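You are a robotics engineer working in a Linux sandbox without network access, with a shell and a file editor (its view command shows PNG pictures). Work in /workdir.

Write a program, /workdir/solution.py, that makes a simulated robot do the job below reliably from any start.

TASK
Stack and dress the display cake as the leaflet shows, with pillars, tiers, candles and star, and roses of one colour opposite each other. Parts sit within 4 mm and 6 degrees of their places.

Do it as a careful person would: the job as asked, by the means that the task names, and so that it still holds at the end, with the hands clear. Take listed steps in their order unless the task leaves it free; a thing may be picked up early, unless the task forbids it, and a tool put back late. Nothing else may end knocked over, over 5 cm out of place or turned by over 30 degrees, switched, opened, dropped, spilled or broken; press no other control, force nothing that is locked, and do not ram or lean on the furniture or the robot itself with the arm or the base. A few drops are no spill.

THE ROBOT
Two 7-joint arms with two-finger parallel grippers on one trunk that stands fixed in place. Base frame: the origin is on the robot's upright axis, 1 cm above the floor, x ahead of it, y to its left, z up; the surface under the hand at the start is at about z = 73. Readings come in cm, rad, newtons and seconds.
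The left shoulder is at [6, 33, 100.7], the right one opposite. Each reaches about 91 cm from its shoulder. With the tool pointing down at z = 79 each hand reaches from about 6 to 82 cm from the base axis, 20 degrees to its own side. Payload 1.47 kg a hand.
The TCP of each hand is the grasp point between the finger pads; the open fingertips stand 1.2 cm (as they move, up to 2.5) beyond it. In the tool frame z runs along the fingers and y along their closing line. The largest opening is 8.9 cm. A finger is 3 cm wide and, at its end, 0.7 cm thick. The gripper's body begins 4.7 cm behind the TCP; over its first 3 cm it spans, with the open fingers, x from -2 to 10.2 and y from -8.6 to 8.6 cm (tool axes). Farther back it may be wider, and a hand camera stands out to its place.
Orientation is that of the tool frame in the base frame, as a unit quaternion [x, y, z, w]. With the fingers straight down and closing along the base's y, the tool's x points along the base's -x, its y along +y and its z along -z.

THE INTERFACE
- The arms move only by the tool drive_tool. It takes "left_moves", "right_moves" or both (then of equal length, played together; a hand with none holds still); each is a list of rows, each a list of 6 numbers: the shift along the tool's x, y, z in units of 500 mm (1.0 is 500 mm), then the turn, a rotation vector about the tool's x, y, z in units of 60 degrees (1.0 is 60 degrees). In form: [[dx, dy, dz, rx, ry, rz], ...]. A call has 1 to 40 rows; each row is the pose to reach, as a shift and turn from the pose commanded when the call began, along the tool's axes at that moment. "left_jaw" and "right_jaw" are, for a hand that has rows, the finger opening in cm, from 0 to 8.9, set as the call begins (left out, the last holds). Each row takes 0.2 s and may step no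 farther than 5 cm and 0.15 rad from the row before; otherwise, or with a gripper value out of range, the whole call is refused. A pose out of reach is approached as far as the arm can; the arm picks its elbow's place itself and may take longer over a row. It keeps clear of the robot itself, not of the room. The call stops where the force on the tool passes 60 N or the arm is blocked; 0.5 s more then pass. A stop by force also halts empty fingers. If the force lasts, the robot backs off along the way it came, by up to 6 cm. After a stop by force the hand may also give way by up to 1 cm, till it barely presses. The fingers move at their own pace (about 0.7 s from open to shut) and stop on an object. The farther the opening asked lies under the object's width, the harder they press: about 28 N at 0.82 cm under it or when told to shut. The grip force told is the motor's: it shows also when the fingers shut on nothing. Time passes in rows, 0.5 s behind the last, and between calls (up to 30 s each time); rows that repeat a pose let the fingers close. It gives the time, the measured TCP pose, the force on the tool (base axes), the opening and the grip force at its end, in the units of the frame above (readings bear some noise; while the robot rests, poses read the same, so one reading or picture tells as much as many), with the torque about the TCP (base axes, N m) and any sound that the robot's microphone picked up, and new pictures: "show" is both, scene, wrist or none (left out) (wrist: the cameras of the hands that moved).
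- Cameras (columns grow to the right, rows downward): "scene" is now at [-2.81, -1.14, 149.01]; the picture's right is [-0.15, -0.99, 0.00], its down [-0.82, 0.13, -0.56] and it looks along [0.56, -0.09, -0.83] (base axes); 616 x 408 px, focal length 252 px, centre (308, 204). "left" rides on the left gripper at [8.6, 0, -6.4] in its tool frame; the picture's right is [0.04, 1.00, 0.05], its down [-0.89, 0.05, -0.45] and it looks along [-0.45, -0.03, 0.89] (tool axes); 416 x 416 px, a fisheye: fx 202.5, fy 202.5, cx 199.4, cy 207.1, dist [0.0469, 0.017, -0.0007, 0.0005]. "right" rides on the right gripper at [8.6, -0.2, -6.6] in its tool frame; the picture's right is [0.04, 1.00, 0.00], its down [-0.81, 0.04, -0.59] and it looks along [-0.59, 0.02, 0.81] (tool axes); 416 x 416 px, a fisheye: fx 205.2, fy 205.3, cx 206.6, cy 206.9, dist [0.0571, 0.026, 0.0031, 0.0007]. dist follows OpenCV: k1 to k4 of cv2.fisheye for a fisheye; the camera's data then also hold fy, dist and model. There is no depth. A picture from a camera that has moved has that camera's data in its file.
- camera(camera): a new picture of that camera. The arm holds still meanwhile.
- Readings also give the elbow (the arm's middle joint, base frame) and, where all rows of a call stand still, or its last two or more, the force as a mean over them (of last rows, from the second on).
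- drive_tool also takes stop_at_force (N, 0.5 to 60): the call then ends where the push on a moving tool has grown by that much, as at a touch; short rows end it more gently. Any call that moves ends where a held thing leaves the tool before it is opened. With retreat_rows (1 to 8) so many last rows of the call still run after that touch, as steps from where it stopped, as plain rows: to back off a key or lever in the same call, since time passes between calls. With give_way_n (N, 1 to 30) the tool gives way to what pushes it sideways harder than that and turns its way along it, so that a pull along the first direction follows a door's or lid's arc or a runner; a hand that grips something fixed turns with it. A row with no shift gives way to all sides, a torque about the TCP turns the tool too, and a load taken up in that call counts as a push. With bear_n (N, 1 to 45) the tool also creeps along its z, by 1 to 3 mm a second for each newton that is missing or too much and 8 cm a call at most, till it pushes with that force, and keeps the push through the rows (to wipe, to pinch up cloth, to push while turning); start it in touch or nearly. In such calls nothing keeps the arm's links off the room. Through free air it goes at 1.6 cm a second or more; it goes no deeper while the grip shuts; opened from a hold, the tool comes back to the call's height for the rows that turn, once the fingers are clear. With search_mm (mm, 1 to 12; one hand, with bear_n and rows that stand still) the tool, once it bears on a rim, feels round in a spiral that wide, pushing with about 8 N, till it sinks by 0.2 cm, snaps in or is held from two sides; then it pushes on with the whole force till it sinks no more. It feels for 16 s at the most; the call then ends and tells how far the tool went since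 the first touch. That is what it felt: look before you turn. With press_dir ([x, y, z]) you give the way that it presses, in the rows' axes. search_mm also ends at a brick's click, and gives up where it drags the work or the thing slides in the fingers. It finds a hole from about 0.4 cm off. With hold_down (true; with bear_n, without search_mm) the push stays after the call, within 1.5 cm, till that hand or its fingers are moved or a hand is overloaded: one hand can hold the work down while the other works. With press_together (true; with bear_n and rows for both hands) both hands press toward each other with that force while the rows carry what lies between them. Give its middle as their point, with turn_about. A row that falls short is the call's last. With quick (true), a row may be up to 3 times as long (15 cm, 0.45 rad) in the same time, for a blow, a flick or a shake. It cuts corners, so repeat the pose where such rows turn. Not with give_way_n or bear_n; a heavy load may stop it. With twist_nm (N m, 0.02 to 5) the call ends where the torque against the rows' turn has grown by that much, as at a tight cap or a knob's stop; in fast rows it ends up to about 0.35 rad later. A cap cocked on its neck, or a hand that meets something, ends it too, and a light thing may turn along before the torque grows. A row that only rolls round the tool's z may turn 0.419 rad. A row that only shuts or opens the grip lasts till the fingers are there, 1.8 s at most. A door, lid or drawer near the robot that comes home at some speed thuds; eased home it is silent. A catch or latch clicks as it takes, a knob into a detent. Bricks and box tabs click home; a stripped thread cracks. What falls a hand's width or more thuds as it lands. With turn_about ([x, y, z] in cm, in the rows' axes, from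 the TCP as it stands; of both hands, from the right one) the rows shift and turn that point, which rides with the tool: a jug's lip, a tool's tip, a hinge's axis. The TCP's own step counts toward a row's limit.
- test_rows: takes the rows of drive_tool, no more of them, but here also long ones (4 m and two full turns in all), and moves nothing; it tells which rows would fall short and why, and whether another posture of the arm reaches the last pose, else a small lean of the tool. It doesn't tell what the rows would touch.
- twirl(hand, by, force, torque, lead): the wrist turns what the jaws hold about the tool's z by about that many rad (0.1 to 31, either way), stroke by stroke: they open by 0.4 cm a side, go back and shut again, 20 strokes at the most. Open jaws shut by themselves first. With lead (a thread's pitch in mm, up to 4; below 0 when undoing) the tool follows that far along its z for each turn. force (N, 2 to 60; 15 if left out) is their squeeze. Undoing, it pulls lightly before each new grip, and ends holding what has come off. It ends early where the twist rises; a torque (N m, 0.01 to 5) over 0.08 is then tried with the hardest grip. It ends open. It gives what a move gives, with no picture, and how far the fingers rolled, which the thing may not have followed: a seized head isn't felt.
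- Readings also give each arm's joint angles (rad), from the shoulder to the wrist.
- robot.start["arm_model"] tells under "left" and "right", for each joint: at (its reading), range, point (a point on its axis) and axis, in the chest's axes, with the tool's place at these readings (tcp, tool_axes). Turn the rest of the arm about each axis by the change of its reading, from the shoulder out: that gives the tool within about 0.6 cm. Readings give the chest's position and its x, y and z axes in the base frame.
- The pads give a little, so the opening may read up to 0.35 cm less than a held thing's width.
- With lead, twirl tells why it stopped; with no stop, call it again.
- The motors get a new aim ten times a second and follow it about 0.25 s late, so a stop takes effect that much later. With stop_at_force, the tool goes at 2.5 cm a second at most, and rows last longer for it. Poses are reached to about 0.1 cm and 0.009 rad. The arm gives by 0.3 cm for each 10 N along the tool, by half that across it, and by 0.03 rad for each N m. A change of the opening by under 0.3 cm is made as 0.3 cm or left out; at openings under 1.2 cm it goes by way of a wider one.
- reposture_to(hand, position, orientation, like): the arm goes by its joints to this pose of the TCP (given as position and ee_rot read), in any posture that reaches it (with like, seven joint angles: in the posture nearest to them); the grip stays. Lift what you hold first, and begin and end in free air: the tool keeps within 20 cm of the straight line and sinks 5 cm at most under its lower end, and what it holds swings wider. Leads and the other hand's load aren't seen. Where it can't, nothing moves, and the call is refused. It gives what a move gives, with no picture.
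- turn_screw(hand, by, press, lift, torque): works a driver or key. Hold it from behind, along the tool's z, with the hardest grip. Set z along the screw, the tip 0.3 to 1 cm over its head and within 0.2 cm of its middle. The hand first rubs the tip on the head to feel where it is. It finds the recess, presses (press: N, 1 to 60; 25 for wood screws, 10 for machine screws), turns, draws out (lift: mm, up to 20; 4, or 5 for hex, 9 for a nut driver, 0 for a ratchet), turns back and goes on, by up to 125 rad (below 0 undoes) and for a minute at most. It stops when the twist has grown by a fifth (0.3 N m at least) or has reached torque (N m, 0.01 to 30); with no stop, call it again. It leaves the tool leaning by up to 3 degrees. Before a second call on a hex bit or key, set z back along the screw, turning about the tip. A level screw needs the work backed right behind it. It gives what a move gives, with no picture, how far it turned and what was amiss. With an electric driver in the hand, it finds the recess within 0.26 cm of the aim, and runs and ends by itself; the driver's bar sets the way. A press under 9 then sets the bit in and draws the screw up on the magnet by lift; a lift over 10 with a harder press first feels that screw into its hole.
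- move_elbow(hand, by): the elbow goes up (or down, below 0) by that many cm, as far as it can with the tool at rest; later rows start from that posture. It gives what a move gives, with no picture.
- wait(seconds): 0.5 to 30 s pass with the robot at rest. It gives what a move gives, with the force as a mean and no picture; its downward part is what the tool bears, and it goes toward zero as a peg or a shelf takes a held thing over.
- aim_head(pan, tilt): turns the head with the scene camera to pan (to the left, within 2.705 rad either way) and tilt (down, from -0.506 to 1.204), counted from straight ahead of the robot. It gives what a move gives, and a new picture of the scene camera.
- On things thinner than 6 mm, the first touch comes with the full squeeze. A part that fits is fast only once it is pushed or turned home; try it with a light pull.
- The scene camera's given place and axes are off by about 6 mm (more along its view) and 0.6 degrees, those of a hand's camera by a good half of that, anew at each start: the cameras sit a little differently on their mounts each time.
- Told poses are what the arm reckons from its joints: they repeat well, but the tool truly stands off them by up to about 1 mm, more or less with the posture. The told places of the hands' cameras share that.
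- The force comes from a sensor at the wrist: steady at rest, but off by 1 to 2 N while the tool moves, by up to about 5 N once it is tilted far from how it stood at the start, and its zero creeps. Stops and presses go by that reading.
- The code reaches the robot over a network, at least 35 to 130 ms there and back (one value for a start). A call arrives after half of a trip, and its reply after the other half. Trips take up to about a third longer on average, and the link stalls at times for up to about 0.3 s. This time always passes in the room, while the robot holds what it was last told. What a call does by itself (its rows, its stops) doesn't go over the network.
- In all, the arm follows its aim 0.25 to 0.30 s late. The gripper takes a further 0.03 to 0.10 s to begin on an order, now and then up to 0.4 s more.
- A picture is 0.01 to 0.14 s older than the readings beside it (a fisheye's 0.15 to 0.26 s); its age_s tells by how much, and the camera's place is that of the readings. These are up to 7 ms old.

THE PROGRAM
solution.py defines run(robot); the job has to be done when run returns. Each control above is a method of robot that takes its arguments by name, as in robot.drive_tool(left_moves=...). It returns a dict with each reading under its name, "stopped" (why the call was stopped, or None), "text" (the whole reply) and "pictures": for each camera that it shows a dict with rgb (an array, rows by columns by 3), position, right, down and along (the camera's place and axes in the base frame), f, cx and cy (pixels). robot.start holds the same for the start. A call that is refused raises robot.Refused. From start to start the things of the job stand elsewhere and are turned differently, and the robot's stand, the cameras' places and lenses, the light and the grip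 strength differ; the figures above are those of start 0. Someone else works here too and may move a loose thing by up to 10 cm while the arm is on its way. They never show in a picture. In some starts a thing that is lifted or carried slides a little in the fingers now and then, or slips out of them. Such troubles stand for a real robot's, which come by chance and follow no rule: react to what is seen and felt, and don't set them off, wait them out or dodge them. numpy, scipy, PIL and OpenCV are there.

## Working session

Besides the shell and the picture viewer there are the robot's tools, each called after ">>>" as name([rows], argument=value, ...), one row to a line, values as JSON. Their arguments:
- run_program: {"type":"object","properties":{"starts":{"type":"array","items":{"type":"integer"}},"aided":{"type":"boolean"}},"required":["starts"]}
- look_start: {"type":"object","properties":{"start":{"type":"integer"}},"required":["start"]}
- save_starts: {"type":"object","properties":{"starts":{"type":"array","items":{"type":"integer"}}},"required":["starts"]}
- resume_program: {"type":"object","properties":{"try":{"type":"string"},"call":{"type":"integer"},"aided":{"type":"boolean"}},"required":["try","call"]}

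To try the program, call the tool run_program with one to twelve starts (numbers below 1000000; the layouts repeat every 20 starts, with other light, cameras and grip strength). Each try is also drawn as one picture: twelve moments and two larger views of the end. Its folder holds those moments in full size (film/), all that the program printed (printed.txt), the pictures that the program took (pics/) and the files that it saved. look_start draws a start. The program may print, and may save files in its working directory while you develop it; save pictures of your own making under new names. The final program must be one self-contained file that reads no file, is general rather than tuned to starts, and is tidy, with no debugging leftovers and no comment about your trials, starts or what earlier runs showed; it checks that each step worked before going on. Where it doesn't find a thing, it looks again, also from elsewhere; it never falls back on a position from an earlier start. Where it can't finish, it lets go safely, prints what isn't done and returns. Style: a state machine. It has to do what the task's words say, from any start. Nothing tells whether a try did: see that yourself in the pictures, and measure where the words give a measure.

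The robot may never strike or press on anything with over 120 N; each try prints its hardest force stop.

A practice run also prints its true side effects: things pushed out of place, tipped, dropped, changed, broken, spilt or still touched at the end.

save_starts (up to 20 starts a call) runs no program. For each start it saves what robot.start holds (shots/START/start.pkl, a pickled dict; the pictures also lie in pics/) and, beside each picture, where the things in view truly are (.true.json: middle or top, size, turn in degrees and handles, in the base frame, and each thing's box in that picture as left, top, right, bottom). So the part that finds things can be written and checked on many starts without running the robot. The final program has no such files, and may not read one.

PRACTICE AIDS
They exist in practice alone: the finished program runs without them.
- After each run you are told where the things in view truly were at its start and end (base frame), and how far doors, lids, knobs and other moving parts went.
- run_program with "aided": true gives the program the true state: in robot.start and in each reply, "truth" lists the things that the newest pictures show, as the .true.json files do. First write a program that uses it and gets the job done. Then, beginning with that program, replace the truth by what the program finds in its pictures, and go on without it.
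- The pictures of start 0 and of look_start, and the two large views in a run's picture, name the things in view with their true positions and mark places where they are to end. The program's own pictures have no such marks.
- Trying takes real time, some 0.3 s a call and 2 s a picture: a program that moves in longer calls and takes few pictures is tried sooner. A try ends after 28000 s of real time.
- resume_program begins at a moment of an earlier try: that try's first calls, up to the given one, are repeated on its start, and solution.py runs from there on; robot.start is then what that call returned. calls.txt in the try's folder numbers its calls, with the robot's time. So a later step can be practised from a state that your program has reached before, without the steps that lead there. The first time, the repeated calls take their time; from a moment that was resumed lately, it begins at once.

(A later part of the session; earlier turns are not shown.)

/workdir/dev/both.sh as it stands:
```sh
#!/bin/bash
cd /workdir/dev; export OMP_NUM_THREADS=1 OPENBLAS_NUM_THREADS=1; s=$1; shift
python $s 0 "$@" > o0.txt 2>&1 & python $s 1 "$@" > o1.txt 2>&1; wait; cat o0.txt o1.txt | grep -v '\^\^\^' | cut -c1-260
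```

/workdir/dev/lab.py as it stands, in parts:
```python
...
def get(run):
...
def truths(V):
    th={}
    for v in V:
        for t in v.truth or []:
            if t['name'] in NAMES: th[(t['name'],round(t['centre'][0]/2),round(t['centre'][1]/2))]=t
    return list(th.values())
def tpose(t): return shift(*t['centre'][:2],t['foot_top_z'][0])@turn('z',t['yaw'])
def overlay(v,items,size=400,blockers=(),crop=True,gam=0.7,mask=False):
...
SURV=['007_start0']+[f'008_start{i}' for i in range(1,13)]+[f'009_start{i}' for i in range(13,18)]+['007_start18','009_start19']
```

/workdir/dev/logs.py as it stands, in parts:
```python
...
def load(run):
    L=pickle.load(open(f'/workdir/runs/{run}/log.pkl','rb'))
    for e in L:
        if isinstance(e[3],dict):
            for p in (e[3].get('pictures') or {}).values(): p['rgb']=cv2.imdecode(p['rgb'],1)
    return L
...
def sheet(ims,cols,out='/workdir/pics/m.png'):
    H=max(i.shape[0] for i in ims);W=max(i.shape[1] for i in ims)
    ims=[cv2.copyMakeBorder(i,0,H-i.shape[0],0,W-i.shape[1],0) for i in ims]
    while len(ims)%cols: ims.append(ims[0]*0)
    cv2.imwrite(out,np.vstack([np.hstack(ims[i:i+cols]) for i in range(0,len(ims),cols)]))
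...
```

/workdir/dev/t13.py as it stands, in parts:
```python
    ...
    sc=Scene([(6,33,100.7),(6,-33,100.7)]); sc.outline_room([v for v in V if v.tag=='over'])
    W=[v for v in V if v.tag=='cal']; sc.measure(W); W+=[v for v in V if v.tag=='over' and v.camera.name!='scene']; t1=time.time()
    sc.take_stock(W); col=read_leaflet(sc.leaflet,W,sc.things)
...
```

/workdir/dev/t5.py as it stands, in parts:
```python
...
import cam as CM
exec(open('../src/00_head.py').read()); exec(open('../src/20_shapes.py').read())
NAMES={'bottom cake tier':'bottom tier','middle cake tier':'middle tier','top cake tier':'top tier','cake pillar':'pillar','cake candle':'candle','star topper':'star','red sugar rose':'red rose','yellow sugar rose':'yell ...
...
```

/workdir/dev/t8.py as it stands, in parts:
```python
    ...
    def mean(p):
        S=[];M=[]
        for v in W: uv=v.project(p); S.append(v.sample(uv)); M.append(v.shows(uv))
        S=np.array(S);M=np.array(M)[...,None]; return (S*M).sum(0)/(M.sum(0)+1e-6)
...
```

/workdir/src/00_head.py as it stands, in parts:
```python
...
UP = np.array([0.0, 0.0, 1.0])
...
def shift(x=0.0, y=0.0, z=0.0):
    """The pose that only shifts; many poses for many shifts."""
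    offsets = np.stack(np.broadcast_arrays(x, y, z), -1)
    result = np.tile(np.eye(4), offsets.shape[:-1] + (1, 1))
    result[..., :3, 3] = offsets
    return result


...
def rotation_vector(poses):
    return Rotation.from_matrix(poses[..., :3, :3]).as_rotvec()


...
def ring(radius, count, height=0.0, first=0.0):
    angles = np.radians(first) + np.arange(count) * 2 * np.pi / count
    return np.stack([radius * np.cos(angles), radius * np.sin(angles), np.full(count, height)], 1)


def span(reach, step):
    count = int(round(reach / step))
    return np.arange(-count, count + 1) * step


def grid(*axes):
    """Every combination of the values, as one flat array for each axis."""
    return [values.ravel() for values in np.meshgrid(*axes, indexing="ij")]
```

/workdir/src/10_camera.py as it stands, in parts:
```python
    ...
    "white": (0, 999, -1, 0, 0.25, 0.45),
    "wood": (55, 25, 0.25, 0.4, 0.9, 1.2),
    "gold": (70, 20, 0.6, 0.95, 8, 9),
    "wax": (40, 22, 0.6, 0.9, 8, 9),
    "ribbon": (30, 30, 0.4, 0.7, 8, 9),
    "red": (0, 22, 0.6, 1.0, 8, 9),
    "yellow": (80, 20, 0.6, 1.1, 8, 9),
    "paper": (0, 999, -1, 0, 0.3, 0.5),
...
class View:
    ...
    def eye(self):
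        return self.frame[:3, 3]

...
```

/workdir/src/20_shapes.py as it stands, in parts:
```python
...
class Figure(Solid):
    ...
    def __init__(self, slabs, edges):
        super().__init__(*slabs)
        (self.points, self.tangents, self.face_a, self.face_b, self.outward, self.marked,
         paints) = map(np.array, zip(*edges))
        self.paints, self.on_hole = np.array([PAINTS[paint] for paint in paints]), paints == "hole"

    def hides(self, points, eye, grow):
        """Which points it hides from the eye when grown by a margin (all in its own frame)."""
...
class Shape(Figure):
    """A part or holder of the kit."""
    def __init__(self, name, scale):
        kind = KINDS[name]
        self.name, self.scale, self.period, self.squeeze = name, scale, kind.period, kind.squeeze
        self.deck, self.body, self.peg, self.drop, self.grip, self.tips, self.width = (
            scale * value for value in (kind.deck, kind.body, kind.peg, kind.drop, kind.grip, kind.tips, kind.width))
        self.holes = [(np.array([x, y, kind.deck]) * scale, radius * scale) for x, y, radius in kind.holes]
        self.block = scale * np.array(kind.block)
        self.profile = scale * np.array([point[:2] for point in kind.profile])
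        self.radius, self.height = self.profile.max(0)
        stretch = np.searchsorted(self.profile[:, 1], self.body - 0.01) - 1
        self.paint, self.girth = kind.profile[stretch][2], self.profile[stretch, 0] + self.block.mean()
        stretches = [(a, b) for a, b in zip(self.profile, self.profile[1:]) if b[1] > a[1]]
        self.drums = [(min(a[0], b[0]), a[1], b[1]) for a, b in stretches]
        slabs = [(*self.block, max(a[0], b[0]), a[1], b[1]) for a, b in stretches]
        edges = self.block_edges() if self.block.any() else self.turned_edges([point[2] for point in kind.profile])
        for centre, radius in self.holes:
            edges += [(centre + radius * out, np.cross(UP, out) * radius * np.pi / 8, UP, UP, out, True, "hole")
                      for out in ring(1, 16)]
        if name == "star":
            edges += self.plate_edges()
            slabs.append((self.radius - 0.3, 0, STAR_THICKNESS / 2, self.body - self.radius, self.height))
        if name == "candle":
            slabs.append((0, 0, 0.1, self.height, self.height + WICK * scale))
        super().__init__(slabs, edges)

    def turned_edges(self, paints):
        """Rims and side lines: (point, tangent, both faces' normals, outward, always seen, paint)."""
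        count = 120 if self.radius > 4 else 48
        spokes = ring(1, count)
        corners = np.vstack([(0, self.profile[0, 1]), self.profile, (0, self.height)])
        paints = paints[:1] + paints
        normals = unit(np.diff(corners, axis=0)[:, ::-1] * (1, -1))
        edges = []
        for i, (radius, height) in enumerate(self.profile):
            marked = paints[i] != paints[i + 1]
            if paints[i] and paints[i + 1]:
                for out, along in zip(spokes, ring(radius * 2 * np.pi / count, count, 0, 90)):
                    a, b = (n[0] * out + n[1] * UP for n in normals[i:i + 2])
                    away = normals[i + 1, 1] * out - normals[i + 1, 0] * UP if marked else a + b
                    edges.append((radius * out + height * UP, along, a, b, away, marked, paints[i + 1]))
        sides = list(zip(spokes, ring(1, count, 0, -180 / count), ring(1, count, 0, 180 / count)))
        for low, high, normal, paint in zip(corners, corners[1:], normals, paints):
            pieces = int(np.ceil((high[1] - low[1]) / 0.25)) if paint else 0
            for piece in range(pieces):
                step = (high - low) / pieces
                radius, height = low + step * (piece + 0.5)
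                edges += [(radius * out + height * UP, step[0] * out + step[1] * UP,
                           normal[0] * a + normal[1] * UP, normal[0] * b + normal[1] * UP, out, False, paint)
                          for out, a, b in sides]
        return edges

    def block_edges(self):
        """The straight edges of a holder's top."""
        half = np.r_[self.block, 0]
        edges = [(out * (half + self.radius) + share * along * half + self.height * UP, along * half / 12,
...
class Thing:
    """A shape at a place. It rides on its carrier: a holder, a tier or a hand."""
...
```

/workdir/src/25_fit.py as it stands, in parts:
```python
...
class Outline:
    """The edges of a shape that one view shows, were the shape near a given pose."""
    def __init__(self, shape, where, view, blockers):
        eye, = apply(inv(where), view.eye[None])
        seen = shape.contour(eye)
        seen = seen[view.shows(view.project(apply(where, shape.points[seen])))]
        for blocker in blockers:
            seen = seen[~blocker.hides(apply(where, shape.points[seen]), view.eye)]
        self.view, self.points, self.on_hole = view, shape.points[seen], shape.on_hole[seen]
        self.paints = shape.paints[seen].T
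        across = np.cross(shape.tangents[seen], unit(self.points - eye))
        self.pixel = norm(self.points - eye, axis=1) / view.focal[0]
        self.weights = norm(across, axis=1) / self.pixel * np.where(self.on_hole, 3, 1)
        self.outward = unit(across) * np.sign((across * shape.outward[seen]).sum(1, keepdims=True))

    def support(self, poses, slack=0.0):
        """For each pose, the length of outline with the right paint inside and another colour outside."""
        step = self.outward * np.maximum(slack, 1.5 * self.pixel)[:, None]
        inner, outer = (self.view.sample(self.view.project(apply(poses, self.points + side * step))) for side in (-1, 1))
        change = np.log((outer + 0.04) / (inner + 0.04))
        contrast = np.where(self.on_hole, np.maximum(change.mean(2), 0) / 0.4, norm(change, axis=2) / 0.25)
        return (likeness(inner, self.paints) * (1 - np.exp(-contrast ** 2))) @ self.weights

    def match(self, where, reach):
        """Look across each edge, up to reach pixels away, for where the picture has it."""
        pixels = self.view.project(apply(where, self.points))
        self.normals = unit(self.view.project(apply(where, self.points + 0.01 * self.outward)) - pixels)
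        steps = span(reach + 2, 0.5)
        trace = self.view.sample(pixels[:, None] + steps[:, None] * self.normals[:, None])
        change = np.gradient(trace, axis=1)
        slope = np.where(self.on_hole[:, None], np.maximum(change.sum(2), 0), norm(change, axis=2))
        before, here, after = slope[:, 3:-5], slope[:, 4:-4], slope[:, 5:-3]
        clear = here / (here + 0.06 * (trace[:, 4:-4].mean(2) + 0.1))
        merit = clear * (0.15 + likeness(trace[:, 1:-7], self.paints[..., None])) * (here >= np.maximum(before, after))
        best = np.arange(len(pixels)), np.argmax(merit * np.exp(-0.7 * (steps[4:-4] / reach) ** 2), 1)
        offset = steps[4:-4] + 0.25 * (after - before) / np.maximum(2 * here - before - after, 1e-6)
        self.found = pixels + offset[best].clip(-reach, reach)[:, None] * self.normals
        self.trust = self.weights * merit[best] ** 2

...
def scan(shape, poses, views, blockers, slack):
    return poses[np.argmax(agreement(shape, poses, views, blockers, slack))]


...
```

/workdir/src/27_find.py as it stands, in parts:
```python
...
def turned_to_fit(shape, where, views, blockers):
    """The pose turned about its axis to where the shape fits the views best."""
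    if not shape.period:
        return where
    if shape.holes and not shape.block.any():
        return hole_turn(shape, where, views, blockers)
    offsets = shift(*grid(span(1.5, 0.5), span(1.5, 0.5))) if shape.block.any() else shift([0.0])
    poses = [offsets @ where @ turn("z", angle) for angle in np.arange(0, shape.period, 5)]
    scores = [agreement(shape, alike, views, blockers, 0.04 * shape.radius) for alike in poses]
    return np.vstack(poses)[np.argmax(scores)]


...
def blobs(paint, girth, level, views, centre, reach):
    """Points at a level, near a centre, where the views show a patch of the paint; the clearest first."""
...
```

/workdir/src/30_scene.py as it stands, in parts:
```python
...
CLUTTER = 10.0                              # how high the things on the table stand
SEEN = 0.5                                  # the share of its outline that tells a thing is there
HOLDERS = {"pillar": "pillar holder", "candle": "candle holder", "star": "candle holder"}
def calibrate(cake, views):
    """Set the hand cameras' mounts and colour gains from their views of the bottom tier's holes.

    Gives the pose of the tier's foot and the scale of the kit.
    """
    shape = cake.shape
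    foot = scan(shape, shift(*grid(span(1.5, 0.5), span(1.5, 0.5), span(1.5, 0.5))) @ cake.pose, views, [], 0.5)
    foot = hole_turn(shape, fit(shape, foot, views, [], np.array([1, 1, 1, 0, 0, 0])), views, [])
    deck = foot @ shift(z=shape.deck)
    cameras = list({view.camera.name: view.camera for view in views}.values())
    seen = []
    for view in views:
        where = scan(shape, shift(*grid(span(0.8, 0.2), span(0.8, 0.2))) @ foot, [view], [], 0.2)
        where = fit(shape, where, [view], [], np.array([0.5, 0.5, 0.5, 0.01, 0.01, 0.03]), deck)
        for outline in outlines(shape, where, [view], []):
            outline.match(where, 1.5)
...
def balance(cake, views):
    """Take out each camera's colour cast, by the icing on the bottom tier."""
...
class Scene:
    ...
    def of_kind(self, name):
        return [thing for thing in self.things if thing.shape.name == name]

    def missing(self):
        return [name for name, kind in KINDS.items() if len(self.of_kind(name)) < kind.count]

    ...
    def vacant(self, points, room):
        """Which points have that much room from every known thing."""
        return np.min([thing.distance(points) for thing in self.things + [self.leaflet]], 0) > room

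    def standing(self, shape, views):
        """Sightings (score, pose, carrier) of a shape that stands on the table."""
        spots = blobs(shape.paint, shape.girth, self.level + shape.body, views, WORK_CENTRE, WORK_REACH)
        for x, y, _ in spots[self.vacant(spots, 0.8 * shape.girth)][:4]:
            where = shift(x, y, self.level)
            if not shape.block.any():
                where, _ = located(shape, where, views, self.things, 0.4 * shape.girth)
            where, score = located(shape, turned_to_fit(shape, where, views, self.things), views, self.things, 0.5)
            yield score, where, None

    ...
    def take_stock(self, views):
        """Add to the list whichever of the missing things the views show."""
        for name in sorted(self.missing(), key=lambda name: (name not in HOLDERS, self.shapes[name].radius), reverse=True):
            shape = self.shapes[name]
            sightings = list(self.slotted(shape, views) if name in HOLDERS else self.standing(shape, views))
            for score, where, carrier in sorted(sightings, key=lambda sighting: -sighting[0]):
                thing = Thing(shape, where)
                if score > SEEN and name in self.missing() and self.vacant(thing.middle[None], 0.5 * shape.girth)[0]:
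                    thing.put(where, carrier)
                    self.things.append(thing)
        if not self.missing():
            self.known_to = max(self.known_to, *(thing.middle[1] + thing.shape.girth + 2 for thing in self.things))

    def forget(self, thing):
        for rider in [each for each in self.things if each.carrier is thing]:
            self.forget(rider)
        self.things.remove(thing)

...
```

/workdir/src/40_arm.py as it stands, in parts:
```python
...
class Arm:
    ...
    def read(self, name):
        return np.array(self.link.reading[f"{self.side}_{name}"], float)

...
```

View /workdir/pics/m.png

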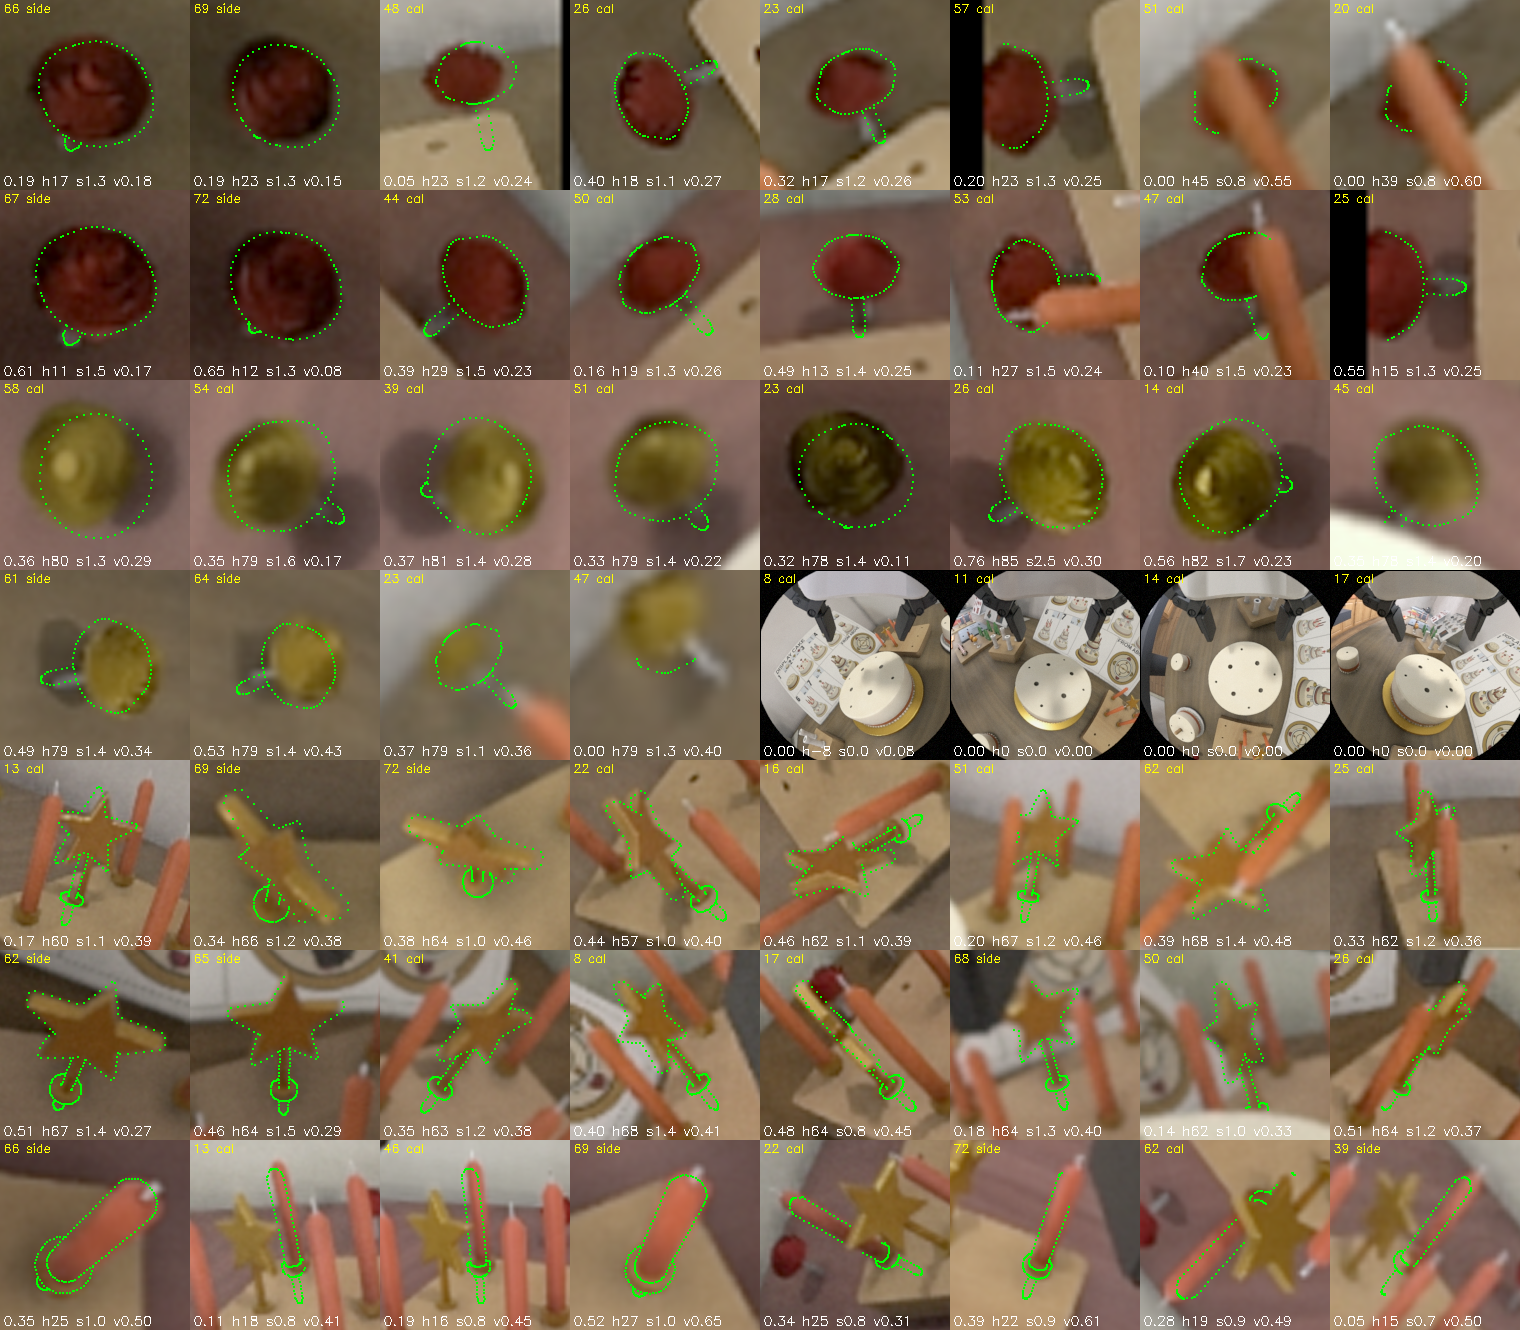

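```bash
cd /workdir && python - <<'E'
p='src/10_camera.py'; s=open(p).read()
s=s.replace('"gold": (70, 20, 0.6, 0.95, 8, 9)','"gold": (68, 24, 0.55, 0.85, 8, 9)').replace('"wax": (40, 22, 0.6, 0.9, 8, 9)','"wax": (35, 30, 0.5, 0.78, 8, 9)').replace('"red": (0, 22, 0.6, 1.0, 8, 9)','"red": (5, 32, 0.55, 0.9, 8, 9)').replace('"yellow": (80, 20, 0.6, 1.1, 8, 9)','"yellow": (79, 22, 0.55, 0.95, 8, 9)')
open(p,'w').write(s)
p='src/20_shapes.py'; s=open(p).read()
s=s.replace('''        for centre, radius in self.holes:
            edges += [(centre + radius * out, np.cross(UP, out) * radius * np.pi / 8, UP, UP, out, True, "hole")
                      for out in ring(1, 16)]
''','')
s=s.replace('''                          for out, a, b in sides]
        return edges
''','''                          for out, a, b in sides]
        for centre, radius in self.holes:
            edges += [(centre + radius * out, np.cross(UP, out) * radius * np.pi / 8, UP, UP, out, True, "hole")
                      for out in ring(1, 16)]
        return edges
''').replace('''"""Rims and side lines: (point, tangent, both faces' normals, outward, always seen, paint)."""''','"""The rims, side lines and holes of a round part."""')
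open(p,'w').write(s)
p='src/30_scene.py'; s=open(p).read()
s=s.replace('''        for name in sorted(self.missing(), key=lambda name: (name not in HOLDERS, self.shapes[name].radius), reverse=True):''','''        for name in sorted(self.missing(), key=lambda name: -self.shapes[name].girth):''')
s=s.replace('SEEN = 0.5 ','SEEN = 0.4 ')
open(p,'w').write(s)
E
cd dev; sed -i "s/W+=\[v for v in V if v.tag=='over' and v.camera.name!='scene'\]/W+=[v for v in V if v.tag=='side']/" t13.py; ./both.sh t13.py
```

```text
007_start0 r wall -48.4 4.0 W 45.0 ['pillar'] err 99 [ 0. -0. -2.] ch.77/.32 ph.41/.24 mt.63/.33 tt.79/.38 rr.74/.07 yr.80/.23 pp.09/.00 cc.71/.25 ss.68/.19 19 20
008_start2 r wall -48.4 -2.0 W 43.0 ['pillar', 'pillar holder'] err 99 [1. 0. 8.] ch.79/.30 ph.34/.17 mt.80/.24 tt.83/.52 rr.77/.11 yr.77/.17 pp.00/.00 cc.64/.23 ss.64/.04 19 19
008_start4 r wall -48.0 0.0 W 40.0 ['pillar'] err 4.86 [-0. -0. -6.] ch.82/.35 ph.52/.17 mt.81/.33 tt.71/.46 rr.80/.20 yr.84/.26 pp.31/.00 cc.83/.25 ss.68/.03 17 23
008_start6 r wall -56.0 -4.0 W 44.0 [] err 0.38 [ 0.  0. -2.  0.  0.] ch.78/.44 ph.65/.33 mt.87/.42 tt.83/.38 rr.89/.25 yr.78/.40 pp.70/.00 cc.79/.35 ss.67/.06 18 20
008_start8 y wall -51.2 -2.0 W 44.0 [] err 0.14 [ 0. -0. -0.] ch.86/.29 ph.68/.25 mt.89/.16 tt.87/.45 rr.72/.05 yr.87/.19 pp.75/.00 cc.77/.20 ss.77/.04 19 20
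008_start10 r wall -46.4 -1.0 W 43.0 [] err 0.62 [ 0. -0. -7.] ch.78/.37 ph.54/.23 mt.62/.36 tt.68/.45 rr.60/.17 yr.48/.23 pp.47/.00 cc.56/.15 ss.61/.07 19 22
008_start12 y wall -46.4 -1.0 W 45.0 ['pillar'] err 99 [-0. -0. -1.] ch.75/.27 ph.42/.28 mt.78/.29 tt.75/.48 rr.77/.13 yr.77/.20 pp.12/.00 cc.69/.28 ss.54/.08 18 21
009_start14 y wall -48.0 4.0 W 42.0 [] err 0.17 [-0.  0. -2.] ch.85/.31 ph.64/.29 mt.88/.28 tt.87/.45 rr.72/.05 yr.89/.12 pp.70/.00 cc.74/.20 ss.73/.05 18 21
009_start16 y wall -48.0 -1.0 W 39.0 ['pillar'] err 99 [0. 0. 1.] ch.89/.32 ph.42/.22 mt.89/.21 tt.85/.38 rr.81/.09 yr.90/.29 pp.10/.00 cc.68/.31 ss.82/.05 17 20
007_start18 y wall -56.4 -8.0 W 47.0 [] err 1.71 [-0. -1. -5.] ch.78/.29 ph.54/.28 mt.75/.34 tt.80/.45 rr.60/.06 yr.68/.35 pp.45/.00 cc.64/.24 ss.54/.03 17 20
008_start1 r wall -48.8 2.0 W 40.0 ['pillar', 'pillar holder'] err 99 [0. 0. 1.] ch.69/.24 ph.30/.20 mt.67/.46 tt.78/.42 rr.73/.17 yr.81/.26 pp.00/.00 cc.58/.35 ss.58/.04 18 20
008_start3 r wall -49.6 -1.0 W 43.0 [] err 0.43 [-0.  0. -3.] ch.64/.32 ph.58/.35 mt.82/.35 tt.87/.38 rr.57/.15 yr.80/.18 pp.56/.00 cc.71/.17 ss.70/.04 19 22
008_start5 r wall -48.8 3.0 W 45.0 [] err 1.15 [  0.   1. -13.] ch.77/.50 ph.65/.35 mt.70/.28 tt.74/.44 rr.73/.24 yr.68/.27 pp.50/.00 cc.59/.33 ss.55/.04 18 20
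008_start7 r wall -50.0 -4.0 W 42.0 ['pillar', 'pillar holder'] err 99 [ 0.  0. -0.] ch.69/.28 ph.33/.17 mt.75/.23 tt.63/.40 rr.86/.22 yr.65/.23 pp.00/.00 cc.69/.25 ss.59/.06 18 20
008_start9 y wall -46.0 2.0 W 40.0 ['pillar', 'pillar holder'] err 99 [0. 0. 4.] ch.88/.32 ph.39/.22 mt.89/.22 tt.86/.43 rr.84/.07 yr.89/.28 pp.00/.00 cc.69/.29 ss.71/.04 19 20
008_start11 y wall -48.0 1.0 W 41.0 ['pillar'] err 99 [0. 0. 9.] ch.68/.60 ph.41/.14 mt.61/.32 tt.61/.38 rr.80/.09 yr.77/.26 pp.10/.00 cc.66/.19 ss.64/.07 18 21
009_start13 r wall -48.4 -2.0 W 39.0 [] err 0.09 [ 0. -0. -0.] ch.89/.36 ph.77/.32 mt.87/.29 tt.91/.44 rr.85/.09 yr.87/.32 pp.79/.00 cc.86/.26 ss.76/.06 18 22
009_start15 y wall -54.0 1.0 W 40.0 [] err 0.24 [-0.  0.  1.] ch.79/.49 ph.67/.29 mt.90/.32 tt.90/.42 rr.87/.16 yr.82/.23 pp.73/.00 cc.75/.29 ss.58/.05 19 20
009_start17 y wall -55.6 -10.0 W 40.0 ['pillar', 'pillar holder'] err 99 [ 1. -0. -0.] ch.85/.29 ph.35/.28 mt.92/.19 tt.90/.42 rr.78/.15 yr.82/.24 pp.00/.00 cc.82/.25 ss.75/.13 19 20
009_start19 y wall -55.2 -2.0 W 45.0 ['pillar', 'pillar holder'] err 99 [-0.  0. -3.] ch.82/.35 ph.35/.28 mt.90/.21 tt.91/.49 rr.70/.12 yr.86/.29 pp.00/.00 cc.83/.20 ss.81/.06 20 19
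```

```bash
cd /workdir/dev && cat > t15.py <<'E'
from lab import *
import pickle
S={**pickle.load(open('scenes0.pkl','rb')),**pickle.load(open('scenes1.pkl','rb'))}; C=pickle.load(open('cals.pkl','rb'))
for run in SURV:
    L,V,cams=get(run); sc,c2=S[run]; c=[t for t in truths(V) if t['name']=='bottom cake tier'][0]; s=c['size'][0]/21
    print(run,(sc.cake.pose-tpose(c))[:3,3],round(100*(sc.cake.shape.scale/s-1),1),'| old',(C[run][1]-tpose(c))[:3,3],round(100*(C[run][2]/s-1),1),'|',*[f'{c2[h].mount[:3,3]}{np.degrees(rotation_vector(c2[h].mount))}' for h in('left','right')],sum(v.tag=='cal' for v in V))
E
python t15.py
```

```text
007_start0 [ 0.    0.07 -0.16] 2.6 | old [0.   0.07 0.04] 0.0 | [-0.13  0.1  -0.24][-0.41  0.06  0.21] [-0.01  0.14 -0.29][ 0.16 -0.26  0.23] 14
008_start1 [-0.06 -0.02 -0.13] 2.3 | old [-0.06 -0.02  0.02] 0.3 | [-0.34 -0.03 -0.16][ 0.49  0.01 -0.22] [ 0.17  0.19 -0.1 ][-0.11 -0.15  0.13] 14
008_start2 [-0.06  0.01 -0.08] 1.3 | old [-0.06  0.01  0.02] -0.1 | [-0.17  0.45 -0.42][-0.17 -0.06 -0.17] [ 0.14 -0.29 -0.33][-0.21 -0.06 -0.04] 14
008_start3 [-0.05  0.04  0.11] -1.5 | old [-0.05  0.04 -0.01] 0.3 | [ 0.22  0.06 -0.42][-0.1  -0.05 -0.31] [ 0.1  -0.25 -0.2 ][-0.17  0.36  0.07] 14
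008_start4 [-0.   -0.06 -0.14] 1.4 | old [-0.   -0.06 -0.03] -0.1 | [-0.32  0.15 -0.37][-0.35 -0.18 -0.03] [ 0.02 -0.47 -0.1 ][-0.06  0.04 -0.15] 14
008_start5 [ 0.02 -0.03 -0.17] 2.6 | old [ 0.02 -0.03  0.02] -0.0 | [-0.24 -0.12  0.11][-0.24  0.06 -0.08] [-0.29 -0.05 -0.42][-0.12 -0.13  0.08] 14
008_start6 [0.01 0.02 0.12] -0.5 | old [0.01 0.02 0.08] 0.0 | [-0.15  0.21 -0.12][-0.15 -0.07 -0.13] [-0.05 -0.45 -0.68][-0.31  0.1   0.09] 14
008_start7 [ 0.02  0.06 -0.09] 1.7 | old [0.01 0.06 0.05] 0.0 | [ 0.45  0.36 -0.25][ 0.14  0.39 -0.18] [-0.07  0.01  0.15][-0.18 -0.36  0.15] 14
008_start8 [-0.06 -0.07 -0.04] -0.4 | old [-0.06 -0.07 -0.03] -0.5 | [ 0.29  0.07 -0.61][0.19 0.   0.09] [-0.04 -0.09  0.39][-0.11 -0.16  0.03] 14
008_start9 [-0.05 -0.03 -0.01] 0.8 | old [-0.05 -0.03  0.02] 0.4 | [ 0.2   0.11 -0.58][ 0.03 -0.35  0.49] [ 0.31  0.03 -0.26][ 0.   -0.37 -0.09] 14
008_start10 [ 0.   -0.03 -0.18] 2.7 | old [ 0.   -0.03 -0.  ] 0.2 | [-0.15  0.07 -0.01][-0.13  0.61 -0.05] [-0.24  0.19 -0.26][-0.15  0.24 -0.36] 14
008_start11 [ 0.01  0.03 -0.27] 3.3 | old [ 0.01  0.03 -0.  ] -0.1 | [-0.27 -0.15 -0.05][ 0.29 -0.32  0.13] [-0.12 -0.06 -0.92][ 0.06 -0.19 -0.01] 14
008_start12 [ 0.05 -0.05 -0.11] 1.7 | old [ 0.05 -0.05  0.02] 0.2 | [ 0.37  0.34 -0.33][-0.07 -0.03 -0.11] [ 0.18 -0.42 -0.54][-0.6   0.03 -0.14] 14
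009_start13 [-0.04 -0.06 -0.03] -0.2 | old [-0.03 -0.06 -0.04] -0.2 | [-0.31  0.14 -0.64][-0.09  0.57 -0.22] [ 0.23 -0.12  0.16][0.19 0.15 0.12] 14
009_start14 [-0.02  0.01  0.05] 0.1 | old [-0.02  0.01  0.05] 0.0 | [0.17 0.15 0.39][-0.1  -0.26  0.19] [-0.11  0.04 -0.84][-0.27 -0.24 -0.29] 14
009_start15 [ 0.06  0.04 -0.02] 0.2 | old [ 0.06  0.04 -0.02] 0.2 | [ 0.07 -0.22  0.16][ 0.   -0.    0.26] [ 0.14 -0.24 -0.47][0.28 0.25 0.27] 14
009_start16 [0.02 0.05 0.06] -0.2 | old [0.02 0.05 0.05] -0.1 | [ 0.19 -0.01  0.02][ 0.31 -0.5  -0.14] [ 0.31  0.4  -0.39][ 0.28 -0.12  0.  ] 14
009_start17 [-0.01  0.01 -0.06] -0.0 | old [-0.01  0.01 -0.06] -0.0 | [0.29 0.32 0.55][ 0.03 -0.13 -0.31] [ 0.16 -0.09 -0.64][-0.3  -0.31  0.22] 14
007_start18 [ 0.05  0.03 -0.23] 4.2 | old [0.05 0.03 0.07] -0.1 | [-0.25  0.22 -0.6 ][-0.09  0.25 -0.04] [ 0.26 -0.41 -0.64][ 0.18  0.36 -0.02] 14
009_start19 [ 0.07 -0.01  0.02] -0.2 | old [ 0.07 -0.01  0.02] -0.2 | [-0.04 -0.21 -0.73][ 0.09  0.05 -0.09] [ 0.18 -0.01 -0.46][-0.26  0.18 -0.13] 14
```

```bash
cd /workdir/dev && cat > t16.py <<'E'
from lab import *
import lab
_ls=least_squares
def ls(f,x,**k):
    r=_ls(f,x,**k)
    if len(x)>10: print('   nfev',r.nfev,r.status,round(r.cost,1),r.x[:11])
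    return r
lab.least_squares=ls
for run in ('007_start18','008_start10'):
    L,V,cams=get(run); c=[t for t in truths(V) if t['name']=='bottom cake tier'][0]; s=c['size'][0]/21
    for tags in (('cal',),('cal','side')):
        for h in cams: cams[h].mount=np.eye(4)
        cake=Thing(Shape('bottom tier',s),tpose(c)); W=[v for v in V if v.tag in tags and Outline(cake.shape,cake.pose,v,[]).on_hole.sum()>60]; balance(cake,W)
        for it in range(2):
            P,s2=calibrate(cake,W); cake=Thing(Shape('bottom tier',s2),P); print(run,tags,len(W),round(100*(s2/s-1),2))
E
python t16.py
```

```text
   nfev 12 2 294.5 [-0.96  0.04 -0.25  0.22 -0.59 -0.    0.   -0.    0.06  0.13 -0.18]
007_start18 ('cal',) 14 4.11
   nfev 12 2 292.9 [ 0.    0.   -0.25  0.22 -0.59 -0.    0.   -0.   -0.02  0.04 -0.1 ]
007_start18 ('cal',) 14 4.15
   nfev 12 2 330.3 [-0.06 -0.   -0.28  0.14  0.14  0.    0.    0.    0.07  0.11 -0.15]
007_start18 ('cal', 'side') 18 -0.13
   nfev 12 2 330.7 [-0.   -0.   -0.28  0.14  0.14  0.    0.    0.   -0.02  0.03 -0.08]
007_start18 ('cal', 'side') 18 -0.13
   nfev 11 2 363.3 [-0.04  0.03 -0.15  0.07 -0.01 -0.    0.01 -0.    0.09 -0.11 -0.07]
008_start10 ('cal',) 14 2.67
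   nfev 11 2 359.2 [ 0.   -0.   -0.15  0.07 -0.   -0.    0.01 -0.    0.04 -0.06 -0.11]
008_start10 ('cal',) 14 2.65
   nfev 11 2 374.8 [-0.14  0.   -0.14  0.02  0.39 -0.    0.01  0.    0.08 -0.09 -0.08]
008_start10 ('cal', 'side') 17 0.23
   nfev 11 2 374.8 [ 0.   -0.   -0.14  0.02  0.39 -0.    0.01  0.    0.04 -0.06 -0.1 ]
008_start10 ('cal', 'side') 17 0.23
```

```bash
cd /workdir && python - <<'E'
p='src/27_find.py'; s=open(p).read()
s=s.replace('shift(*grid(span(1.5, 0.5), span(1.5, 0.5))) if shape.block.any()','shift(*grid(span(4.2, 0.6), span(4.2, 0.6))) if shape.block.any()').replace('0.04 * shape.radius','0.05 * shape.radius')
open(p,'w').write(s)
p='src/30_scene.py'; s=open(p).read()
s=s.replace('''    shape = cake.shape
    foot = scan(''','''    shape = cake.shape
    views = [view for view in views if Outline(shape, cake.pose, view, []).on_hole.sum() > shape.on_hole.sum() / 2]
    foot = scan(''')
open(p,'w').write(s)
E
cd dev; sed -i "s/W=\[v for v in V if v.tag=='cal'\]; sc.measure(W); W+=\[v for v in V if v.tag=='side'\]/W=[v for v in V if v.tag in('cal','side')]; sc.measure(W)/" t13.py; ./both.sh t13.py
```

```text
007_start0 r wall -48.4 4.0 W 44.0 [] err 0.1 [ 0.  0. -1.] ch.85/.37 ph.70/.29 mt.87/.32 tt.90/.40 rr.88/.07 yr.84/.26 pp.74/.00 cc.84/.27 ss.74/.19 22 32
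008_start2 r wall -48.4 -2.0 W 42.0 [] err 0.15 [ 0.  0. -1.] ch.87/.28 ph.51/.22 mt.86/.21 tt.88/.48 rr.79/.04 yr.83/.16 pp.66/.00 cc.74/.24 ss.73/.03 22 32
008_start4 r wall -48.0 0.0 W 39.0 [] err 0.12 [ 0. -0. -2.] ch.90/.34 ph.74/.20 mt.88/.19 tt.88/.46 rr.83/.11 yr.88/.17 pp.64/.00 cc.89/.26 ss.75/.04 22 41
008_start6 r wall -56.0 -4.0 W 44.0 [] err 0.39 [ 0.  0. -8.  0.  0.] ch.79/.51 ph.65/.35 mt.87/.41 tt.83/.37 rr.89/.25 yr.78/.40 pp.70/.00 cc.79/.35 ss.67/.05 23 33
008_start8 y wall -51.2 -2.0 W 44.0 [] err 0.15 [ 0. -0. -0.] ch.86/.31 ph.68/.25 mt.89/.20 tt.87/.45 rr.72/.05 yr.87/.19 pp.75/.00 cc.77/.20 ss.77/.04 23 31
008_start10 r wall -46.4 -1.0 W 42.0 [] err 0.24 [ 0.  0. -1.] ch.84/.42 ph.80/.26 mt.85/.37 tt.80/.47 rr.72/.18 yr.72/.22 pp.73/.00 cc.66/.16 ss.70/.08 22 35
008_start12 y wall -46.4 -1.0 W 44.0 ['pillar', 'pillar holder'] err 99 [-0. -0. -0.] ch.81/.26 ph.35/.24 mt.90/.20 tt.87/.45 rr.80/.16 yr.81/.18 pp.00/.00 cc.74/.28 ss.58/.08 22 34
009_start14 y wall -48.0 4.0 W 43.0 [] err 0.16 [-0.  0. -1.] ch.86/.34 ph.65/.29 mt.89/.29 tt.87/.45 rr.72/.08 yr.89/.13 pp.70/.00 cc.74/.21 ss.74/.05 23 34
009_start16 y wall -48.0 -1.0 W 39.0 [] err 0.15 [0. 0. 1.] ch.90/.30 ph.72/.30 mt.89/.21 tt.85/.38 rr.81/.10 yr.90/.29 pp.72/.00 cc.68/.31 ss.82/.05 22 34
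007_start18 y wall -56.4 -8.0 W 45.0 [] err 0.16 [ 0. -1. -0.] ch.88/.36 ph.67/.28 mt.86/.33 tt.89/.43 rr.77/.06 yr.83/.35 pp.64/.00 cc.84/.26 ss.64/.04 20 28
008_start1 r wall -48.8 2.0 W 39.0 [] err 0.22 [ 0. -0. -0.] ch.79/.30 ph.52/.20 mt.86/.45 tt.86/.43 rr.82/.17 yr.90/.21 pp.73/.00 cc.78/.37 ss.66/.04 21 34
008_start3 r wall -49.6 -1.0 W 44.0 [] err 0.21 [-0. -0. -1.] ch.78/.35 ph.66/.31 mt.90/.33 tt.89/.37 rr.61/.16 yr.84/.21 pp.62/.00 cc.75/.19 ss.80/.03 23 34
008_start5 r wall -48.8 3.0 W 43.0 [] err 0.33 [ 0.  0. -0.] ch.91/.49 ph.78/.32 mt.85/.30 tt.81/.46 rr.82/.24 yr.75/.22 pp.73/.00 cc.76/.33 ss.62/.04 22 33
008_start7 r wall -50.0 -4.0 W 41.0 [] err 0.26 [ 0.  0. -1.] ch.81/.31 ph.55/.25 mt.86/.24 tt.82/.40 rr.92/.22 yr.72/.23 pp.75/.00 cc.86/.23 ss.68/.05 23 33
008_start9 y wall -46.0 2.0 W 40.0 [] err 0.18 [-0.  0.  3.] ch.88/.31 ph.63/.27 mt.89/.25 tt.89/.43 rr.84/.04 yr.90/.34 pp.74/.00 cc.70/.29 ss.71/.04 23 35
008_start11 y wall -48.0 1.0 W 40.0 [] err 0.17 [0. 1. 2.] ch.83/.49 ph.69/.21 mt.90/.32 tt.89/.37 rr.89/.10 yr.87/.32 pp.68/.00 cc.85/.20 ss.76/.09 21 33
009_start13 r wall -48.4 -2.0 W 39.0 [] err 0.09 [ 0. -0. -1.] ch.89/.37 ph.77/.39 mt.87/.21 tt.91/.41 rr.85/.09 yr.88/.31 pp.78/.00 cc.87/.26 ss.77/.06 21 38
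009_start15 y wall -54.0 1.0 W 40.0 [] err 0.23 [-0.  0.  1.] ch.80/.55 ph.68/.32 mt.90/.32 tt.90/.42 rr.87/.16 yr.83/.23 pp.74/.00 cc.76/.28 ss.59/.05 24 35
009_start17 y wall -55.6 -10.0 W 40.0 [] err 0.18 [ 1. -0. -0.] ch.85/.30 ph.71/.28 mt.92/.24 tt.90/.42 rr.78/.15 yr.82/.22 pp.73/.00 cc.82/.25 ss.75/.13 24 33
009_start19 y wall -55.2 -2.0 W 45.0 ['pillar', 'pillar holder'] err 99 [-0.  0. -2.] ch.83/.37 ph.36/.29 mt.90/.21 tt.91/.48 rr.71/.12 yr.87/.29 pp.00/.00 cc.83/.20 ss.81/.06 23 30
```

```bash
cd /workdir/dev && cat >> lab.py <<'E'
def surveyed(run):
    import pickle
    S={**pickle.load(open('scenes0.pkl','rb')),**pickle.load(open('scenes1.pkl','rb'))}
    L,V,cams=get(run); sc,c2=S[run]
    for h in cams: cams[h].mount,cams[h].gains=c2[h].mount,c2[h].gains
    return sc,V
E
cat > t17.py <<'E'
from lab import *
ims=[]
for run in ('008_start12','009_start19','008_start1'):
    sc,V=surveyed(run); W=[v for v in V if v.tag in('cal','side')]; sh=sc.shapes['pillar holder']
    for t in sc.of_kind('pillar holder'): sc.forget(t)
    c=np.mean([t['centre'] for t in truths(V) if t['name']=='cake pillar'],0)
    sp=blobs(sh.paint,sh.girth,sc.level+sh.body,W,WORK_CENTRE,WORK_REACH); print((sp-c)[:6,:2].tolist(),sc.vacant(sp,0.8*sh.girth)[:6])
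    r=list(sc.standing(sh,W)); print([(round(a,2),(w[:2,3]-c[:2]).round(1)) for a,w,_ in r])
    w=min(r,key=lambda x:norm(x[1][:3,3]-c))[1]
    for v in sorted(W,key=lambda v:-Outline(sh,w,v,sc.things).weights.sum())[:6]: ims.append(overlay(v,[(sh,w)],250,sc.things))
logs.sheet(ims,6)
E
python t17.py | cut -c1-400
```

```text
[[-27.700000000000003, -8.999999999999996], [-10.100000000000001, -42.599999999999994], [-23.700000000000003, -26.2], [13.900000000000006, -6.9999999999999964], [-28.5, 9.8], [-4.099999999999994, -0.5999999999999979]] [ True False  True  True  True  True]
[(np.float64(0.18), array([-23.6, -12.8])), (np.float64(0.23), array([-22.8, -25.7])), (np.float64(0.35), array([11.2, -5.3])), (np.float64(0.19), array([-27.3,   9. ]))]
[[12.625, 43.10000000000001], [-4.175000000000004, 68.30000000000001], [18.224999999999994, 27.900000000000002], [-10.575000000000003, 47.900000000000006], [30.625, 53.5], [9.424999999999997, 70.30000000000001]] [False  True  True False  True  True]
[(np.float64(0.31), array([-1.2, 67.1])), (np.float64(0.29), array([16.5, 30.3])), (np.float64(0.37), array([29.7, 53.4])), (np.float64(0.39), array([ 6.8, 66.5]))]
[[10.975000000000001, -42.199999999999996], [0.9750000000000014, -2.5999999999999943], [-7.024999999999999, -8.599999999999994], [24.975, -3.799999999999997], [42.975000000000016, -40.199999999999996], [32.975, 9.000000000000007]] [False  True False  True  True  True]
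[(np.float64(0.52), array([-0. , -0.1])), (np.float64(0.09), array([22.6, -7.4])), (np.float64(0.19), array([ 44.9, -38.6])), (np.float64(0.13), array([33.8, 10.5]))]
```

View /workdir/pics/m.png

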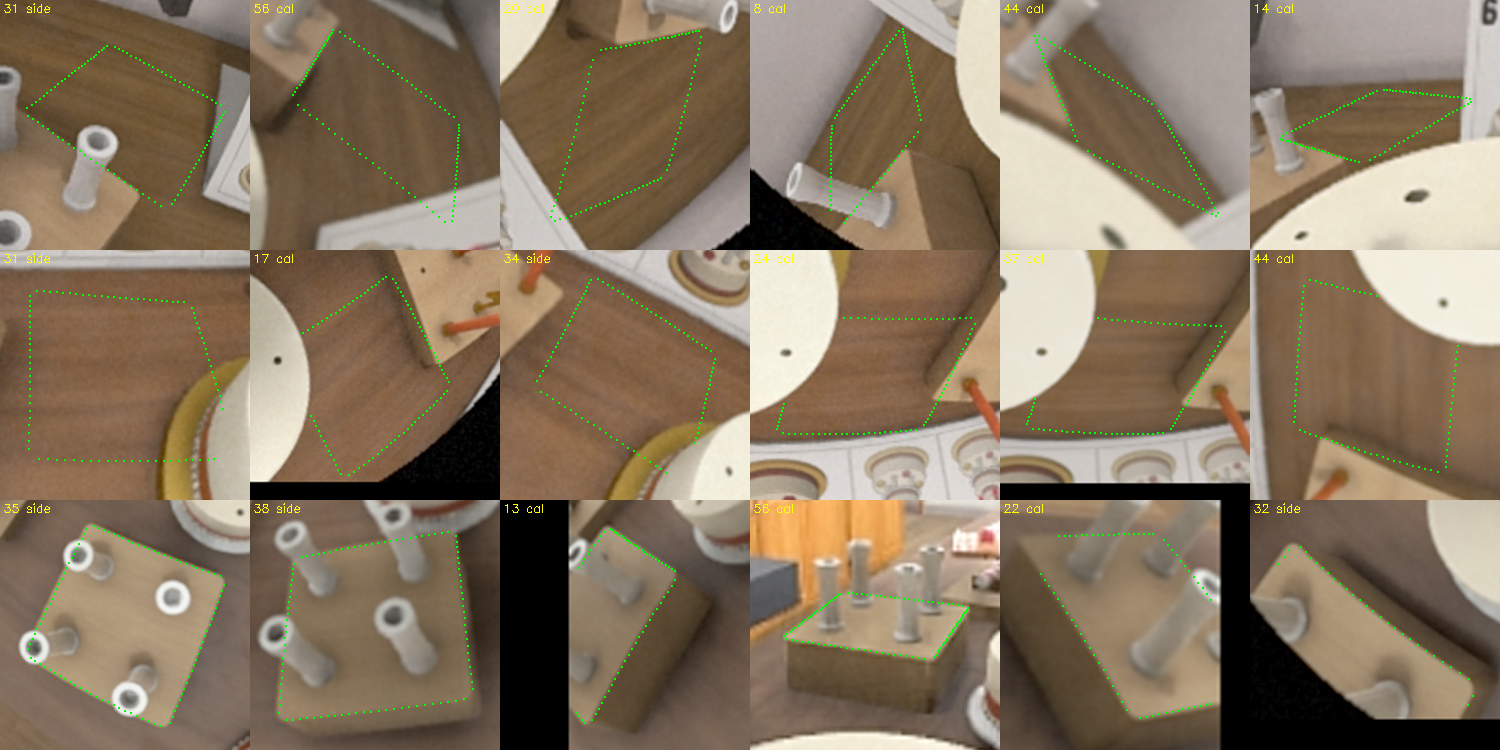

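```bash
cd /workdir && python - <<'E'
p='src/10_camera.py'; s=open(p).read()
s=s.replace('"wood": (55, 25, 0.25, 0.4, 0.9, 1.2)','"wood": (55, 30, -0.1, 0.2, 0.8, 1.1)')
open(p,'w').write(s)
p='src/20_shapes.py'; s=open(p).read()
s=s.replace('''for paint in paints]), paints == "hole"
''','''for paint in paints]), paints == "hole"
        self.polarity = 1.0 * self.on_hole - (self.marked & (paints == "wood"))      # 1: darker inside, -1: lighter
''')
open(p,'w').write(s)
p='src/25_fit.py'; s=open(p).read()
s=s.replace('self.paints = shape.paints[seen].T','self.paints, self.polarity = shape.paints[seen].T, shape.polarity[seen]')
s=s.replace('contrast = np.where(self.on_hole, np.maximum(change.mean(2), 0) / 0.4, norm(change, axis=2) / 0.25)','contrast = np.where(self.polarity, (self.polarity * change.mean(2)).clip(0) / 0.3, norm(change, axis=2) / 0.25)')
s=s.replace('''        slope = np.where(self.on_hole[:, None], np.maximum(change.sum(2), 0), norm(change, axis=2))''','''        slope = np.where(self.polarity, (self.polarity * change.sum(2).T).clip(0), norm(change, axis=2).T).T''')
open(p,'w').write(s)
p='src/30_scene.py'; s=open(p).read()
s=s.replace('0.8 * shape.girth)][:4]','0.8 * shape.girth)][:6]')
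open(p,'w').write(s)
E
grep -n 'marked = paints' src/20_shapes.py; dev/both.sh t13.py | awk '{$2=$3=$4=$5=$6=$7=""; print}'
```

```text
164:            marked = paints[i] != paints[i + 1]
Still running in the background as job /tmp/bash_jobs.1000/1e367ea352aa (pid 2956).
```

```bash
cat /tmp/bash_jobs.1000/1e367ea352aa/stdout | awk '{$1=$1; print}' | cut -c1-85
```

```text
164: marked = paints[i] != paints[i + 1]
007_start0 [] err 0.1 [ 0. 0. -1.] ch.81/.37 ph.75/.22 mt.86/.34 tt.90/.46 rr.88/.07 
008_start2 [] err 0.15 [ 0. 0. -1.] ch.84/.36 ph.69/.27 mt.86/.25 tt.88/.48 rr.79/.06
008_start4 [] err 0.12 [ 0. -0. -2.] ch.80/.46 ph.64/.29 mt.88/.26 tt.88/.46 rr.83/.2
008_start6 [] err 0.38 [ 0. 0. -1. -0. 0.] ch.81/.47 ph.63/.26 mt.86/.42 tt.83/.43 rr
008_start8 [] err 0.15 [ 0. -0. -0.] ch.80/.38 ph.71/.28 mt.88/.27 tt.88/.47 rr.72/.0
008_start10 [] err 0.24 [ 0. 0. -0.] ch.85/.52 ph.73/.28 mt.85/.39 tt.80/.47 rr.72/.1
008_start12 [] err 0.15 [-0. -0. -1.] ch.83/.24 ph.71/.23 mt.90/.31 tt.88/.51 rr.80/.
009_start14 [] err 0.16 [-0. 0. -2.] ch.88/.20 ph.73/.24 mt.88/.31 tt.88/.45 rr.72/.0
009_start16 [] err 0.16 [0. 0. 1.] ch.81/.23 ph.58/.26 mt.89/.27 tt.86/.39 rr.81/.09 
007_start18 [] err 0.16 [ 0. -1. -0.] ch.84/.52 ph.70/.26 mt.86/.35 tt.90/.47 rr.77/.
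008_start1 [] err 0.22 [ 0. -0. -0.] ch.86/.55 ph.72/.27 mt.86/.46 tt.87/.43 rr.82/.2
008_start3 [] err 0.2 [-0. -0. -1.] ch.86/.27 ph.68/.26 mt.89/.34 tt.90/.44 rr.61/.17
008_start5 [] err 0.3 [ 0. 0. -0.] ch.79/.56 ph.73/.28 mt.86/.34 tt.84/.46 rr.82/.24 
008_start7 [] err 0.26 [ 0. 0. -1.] ch.83/.26 ph.78/.23 mt.85/.35 tt.85/.40 rr.92/.21
008_start9 [] err 0.18 [-0. 0. 3.] ch.83/.28 ph.79/.27 mt.89/.32 tt.90/.45 rr.84/.05 
008_start11 [] err 0.18 [0. 1. 2.] ch.89/.47 ph.58/.21 mt.89/.33 tt.89/.37 rr.89/.10 
009_start13 [] err 0.09 [ 0. -0. -1.] ch.84/.24 ph.75/.25 mt.86/.30 tt.91/.44 rr.85/.
009_start15 [] err 0.23 [-0. 0. 1.] ch.81/.47 ph.74/.26 mt.90/.35 tt.91/.47 rr.87/.16
009_start17 [] err 0.18 [ 1. -0. -0.] ch.87/.41 ph.69/.24 mt.90/.28 tt.91/.42 rr.78/.
009_start19 [] err 0.16 [-0. 0. -2.] ch.87/.54 ph.67/.30 mt.89/.35 tt.92/.50 rr.71/.1
```

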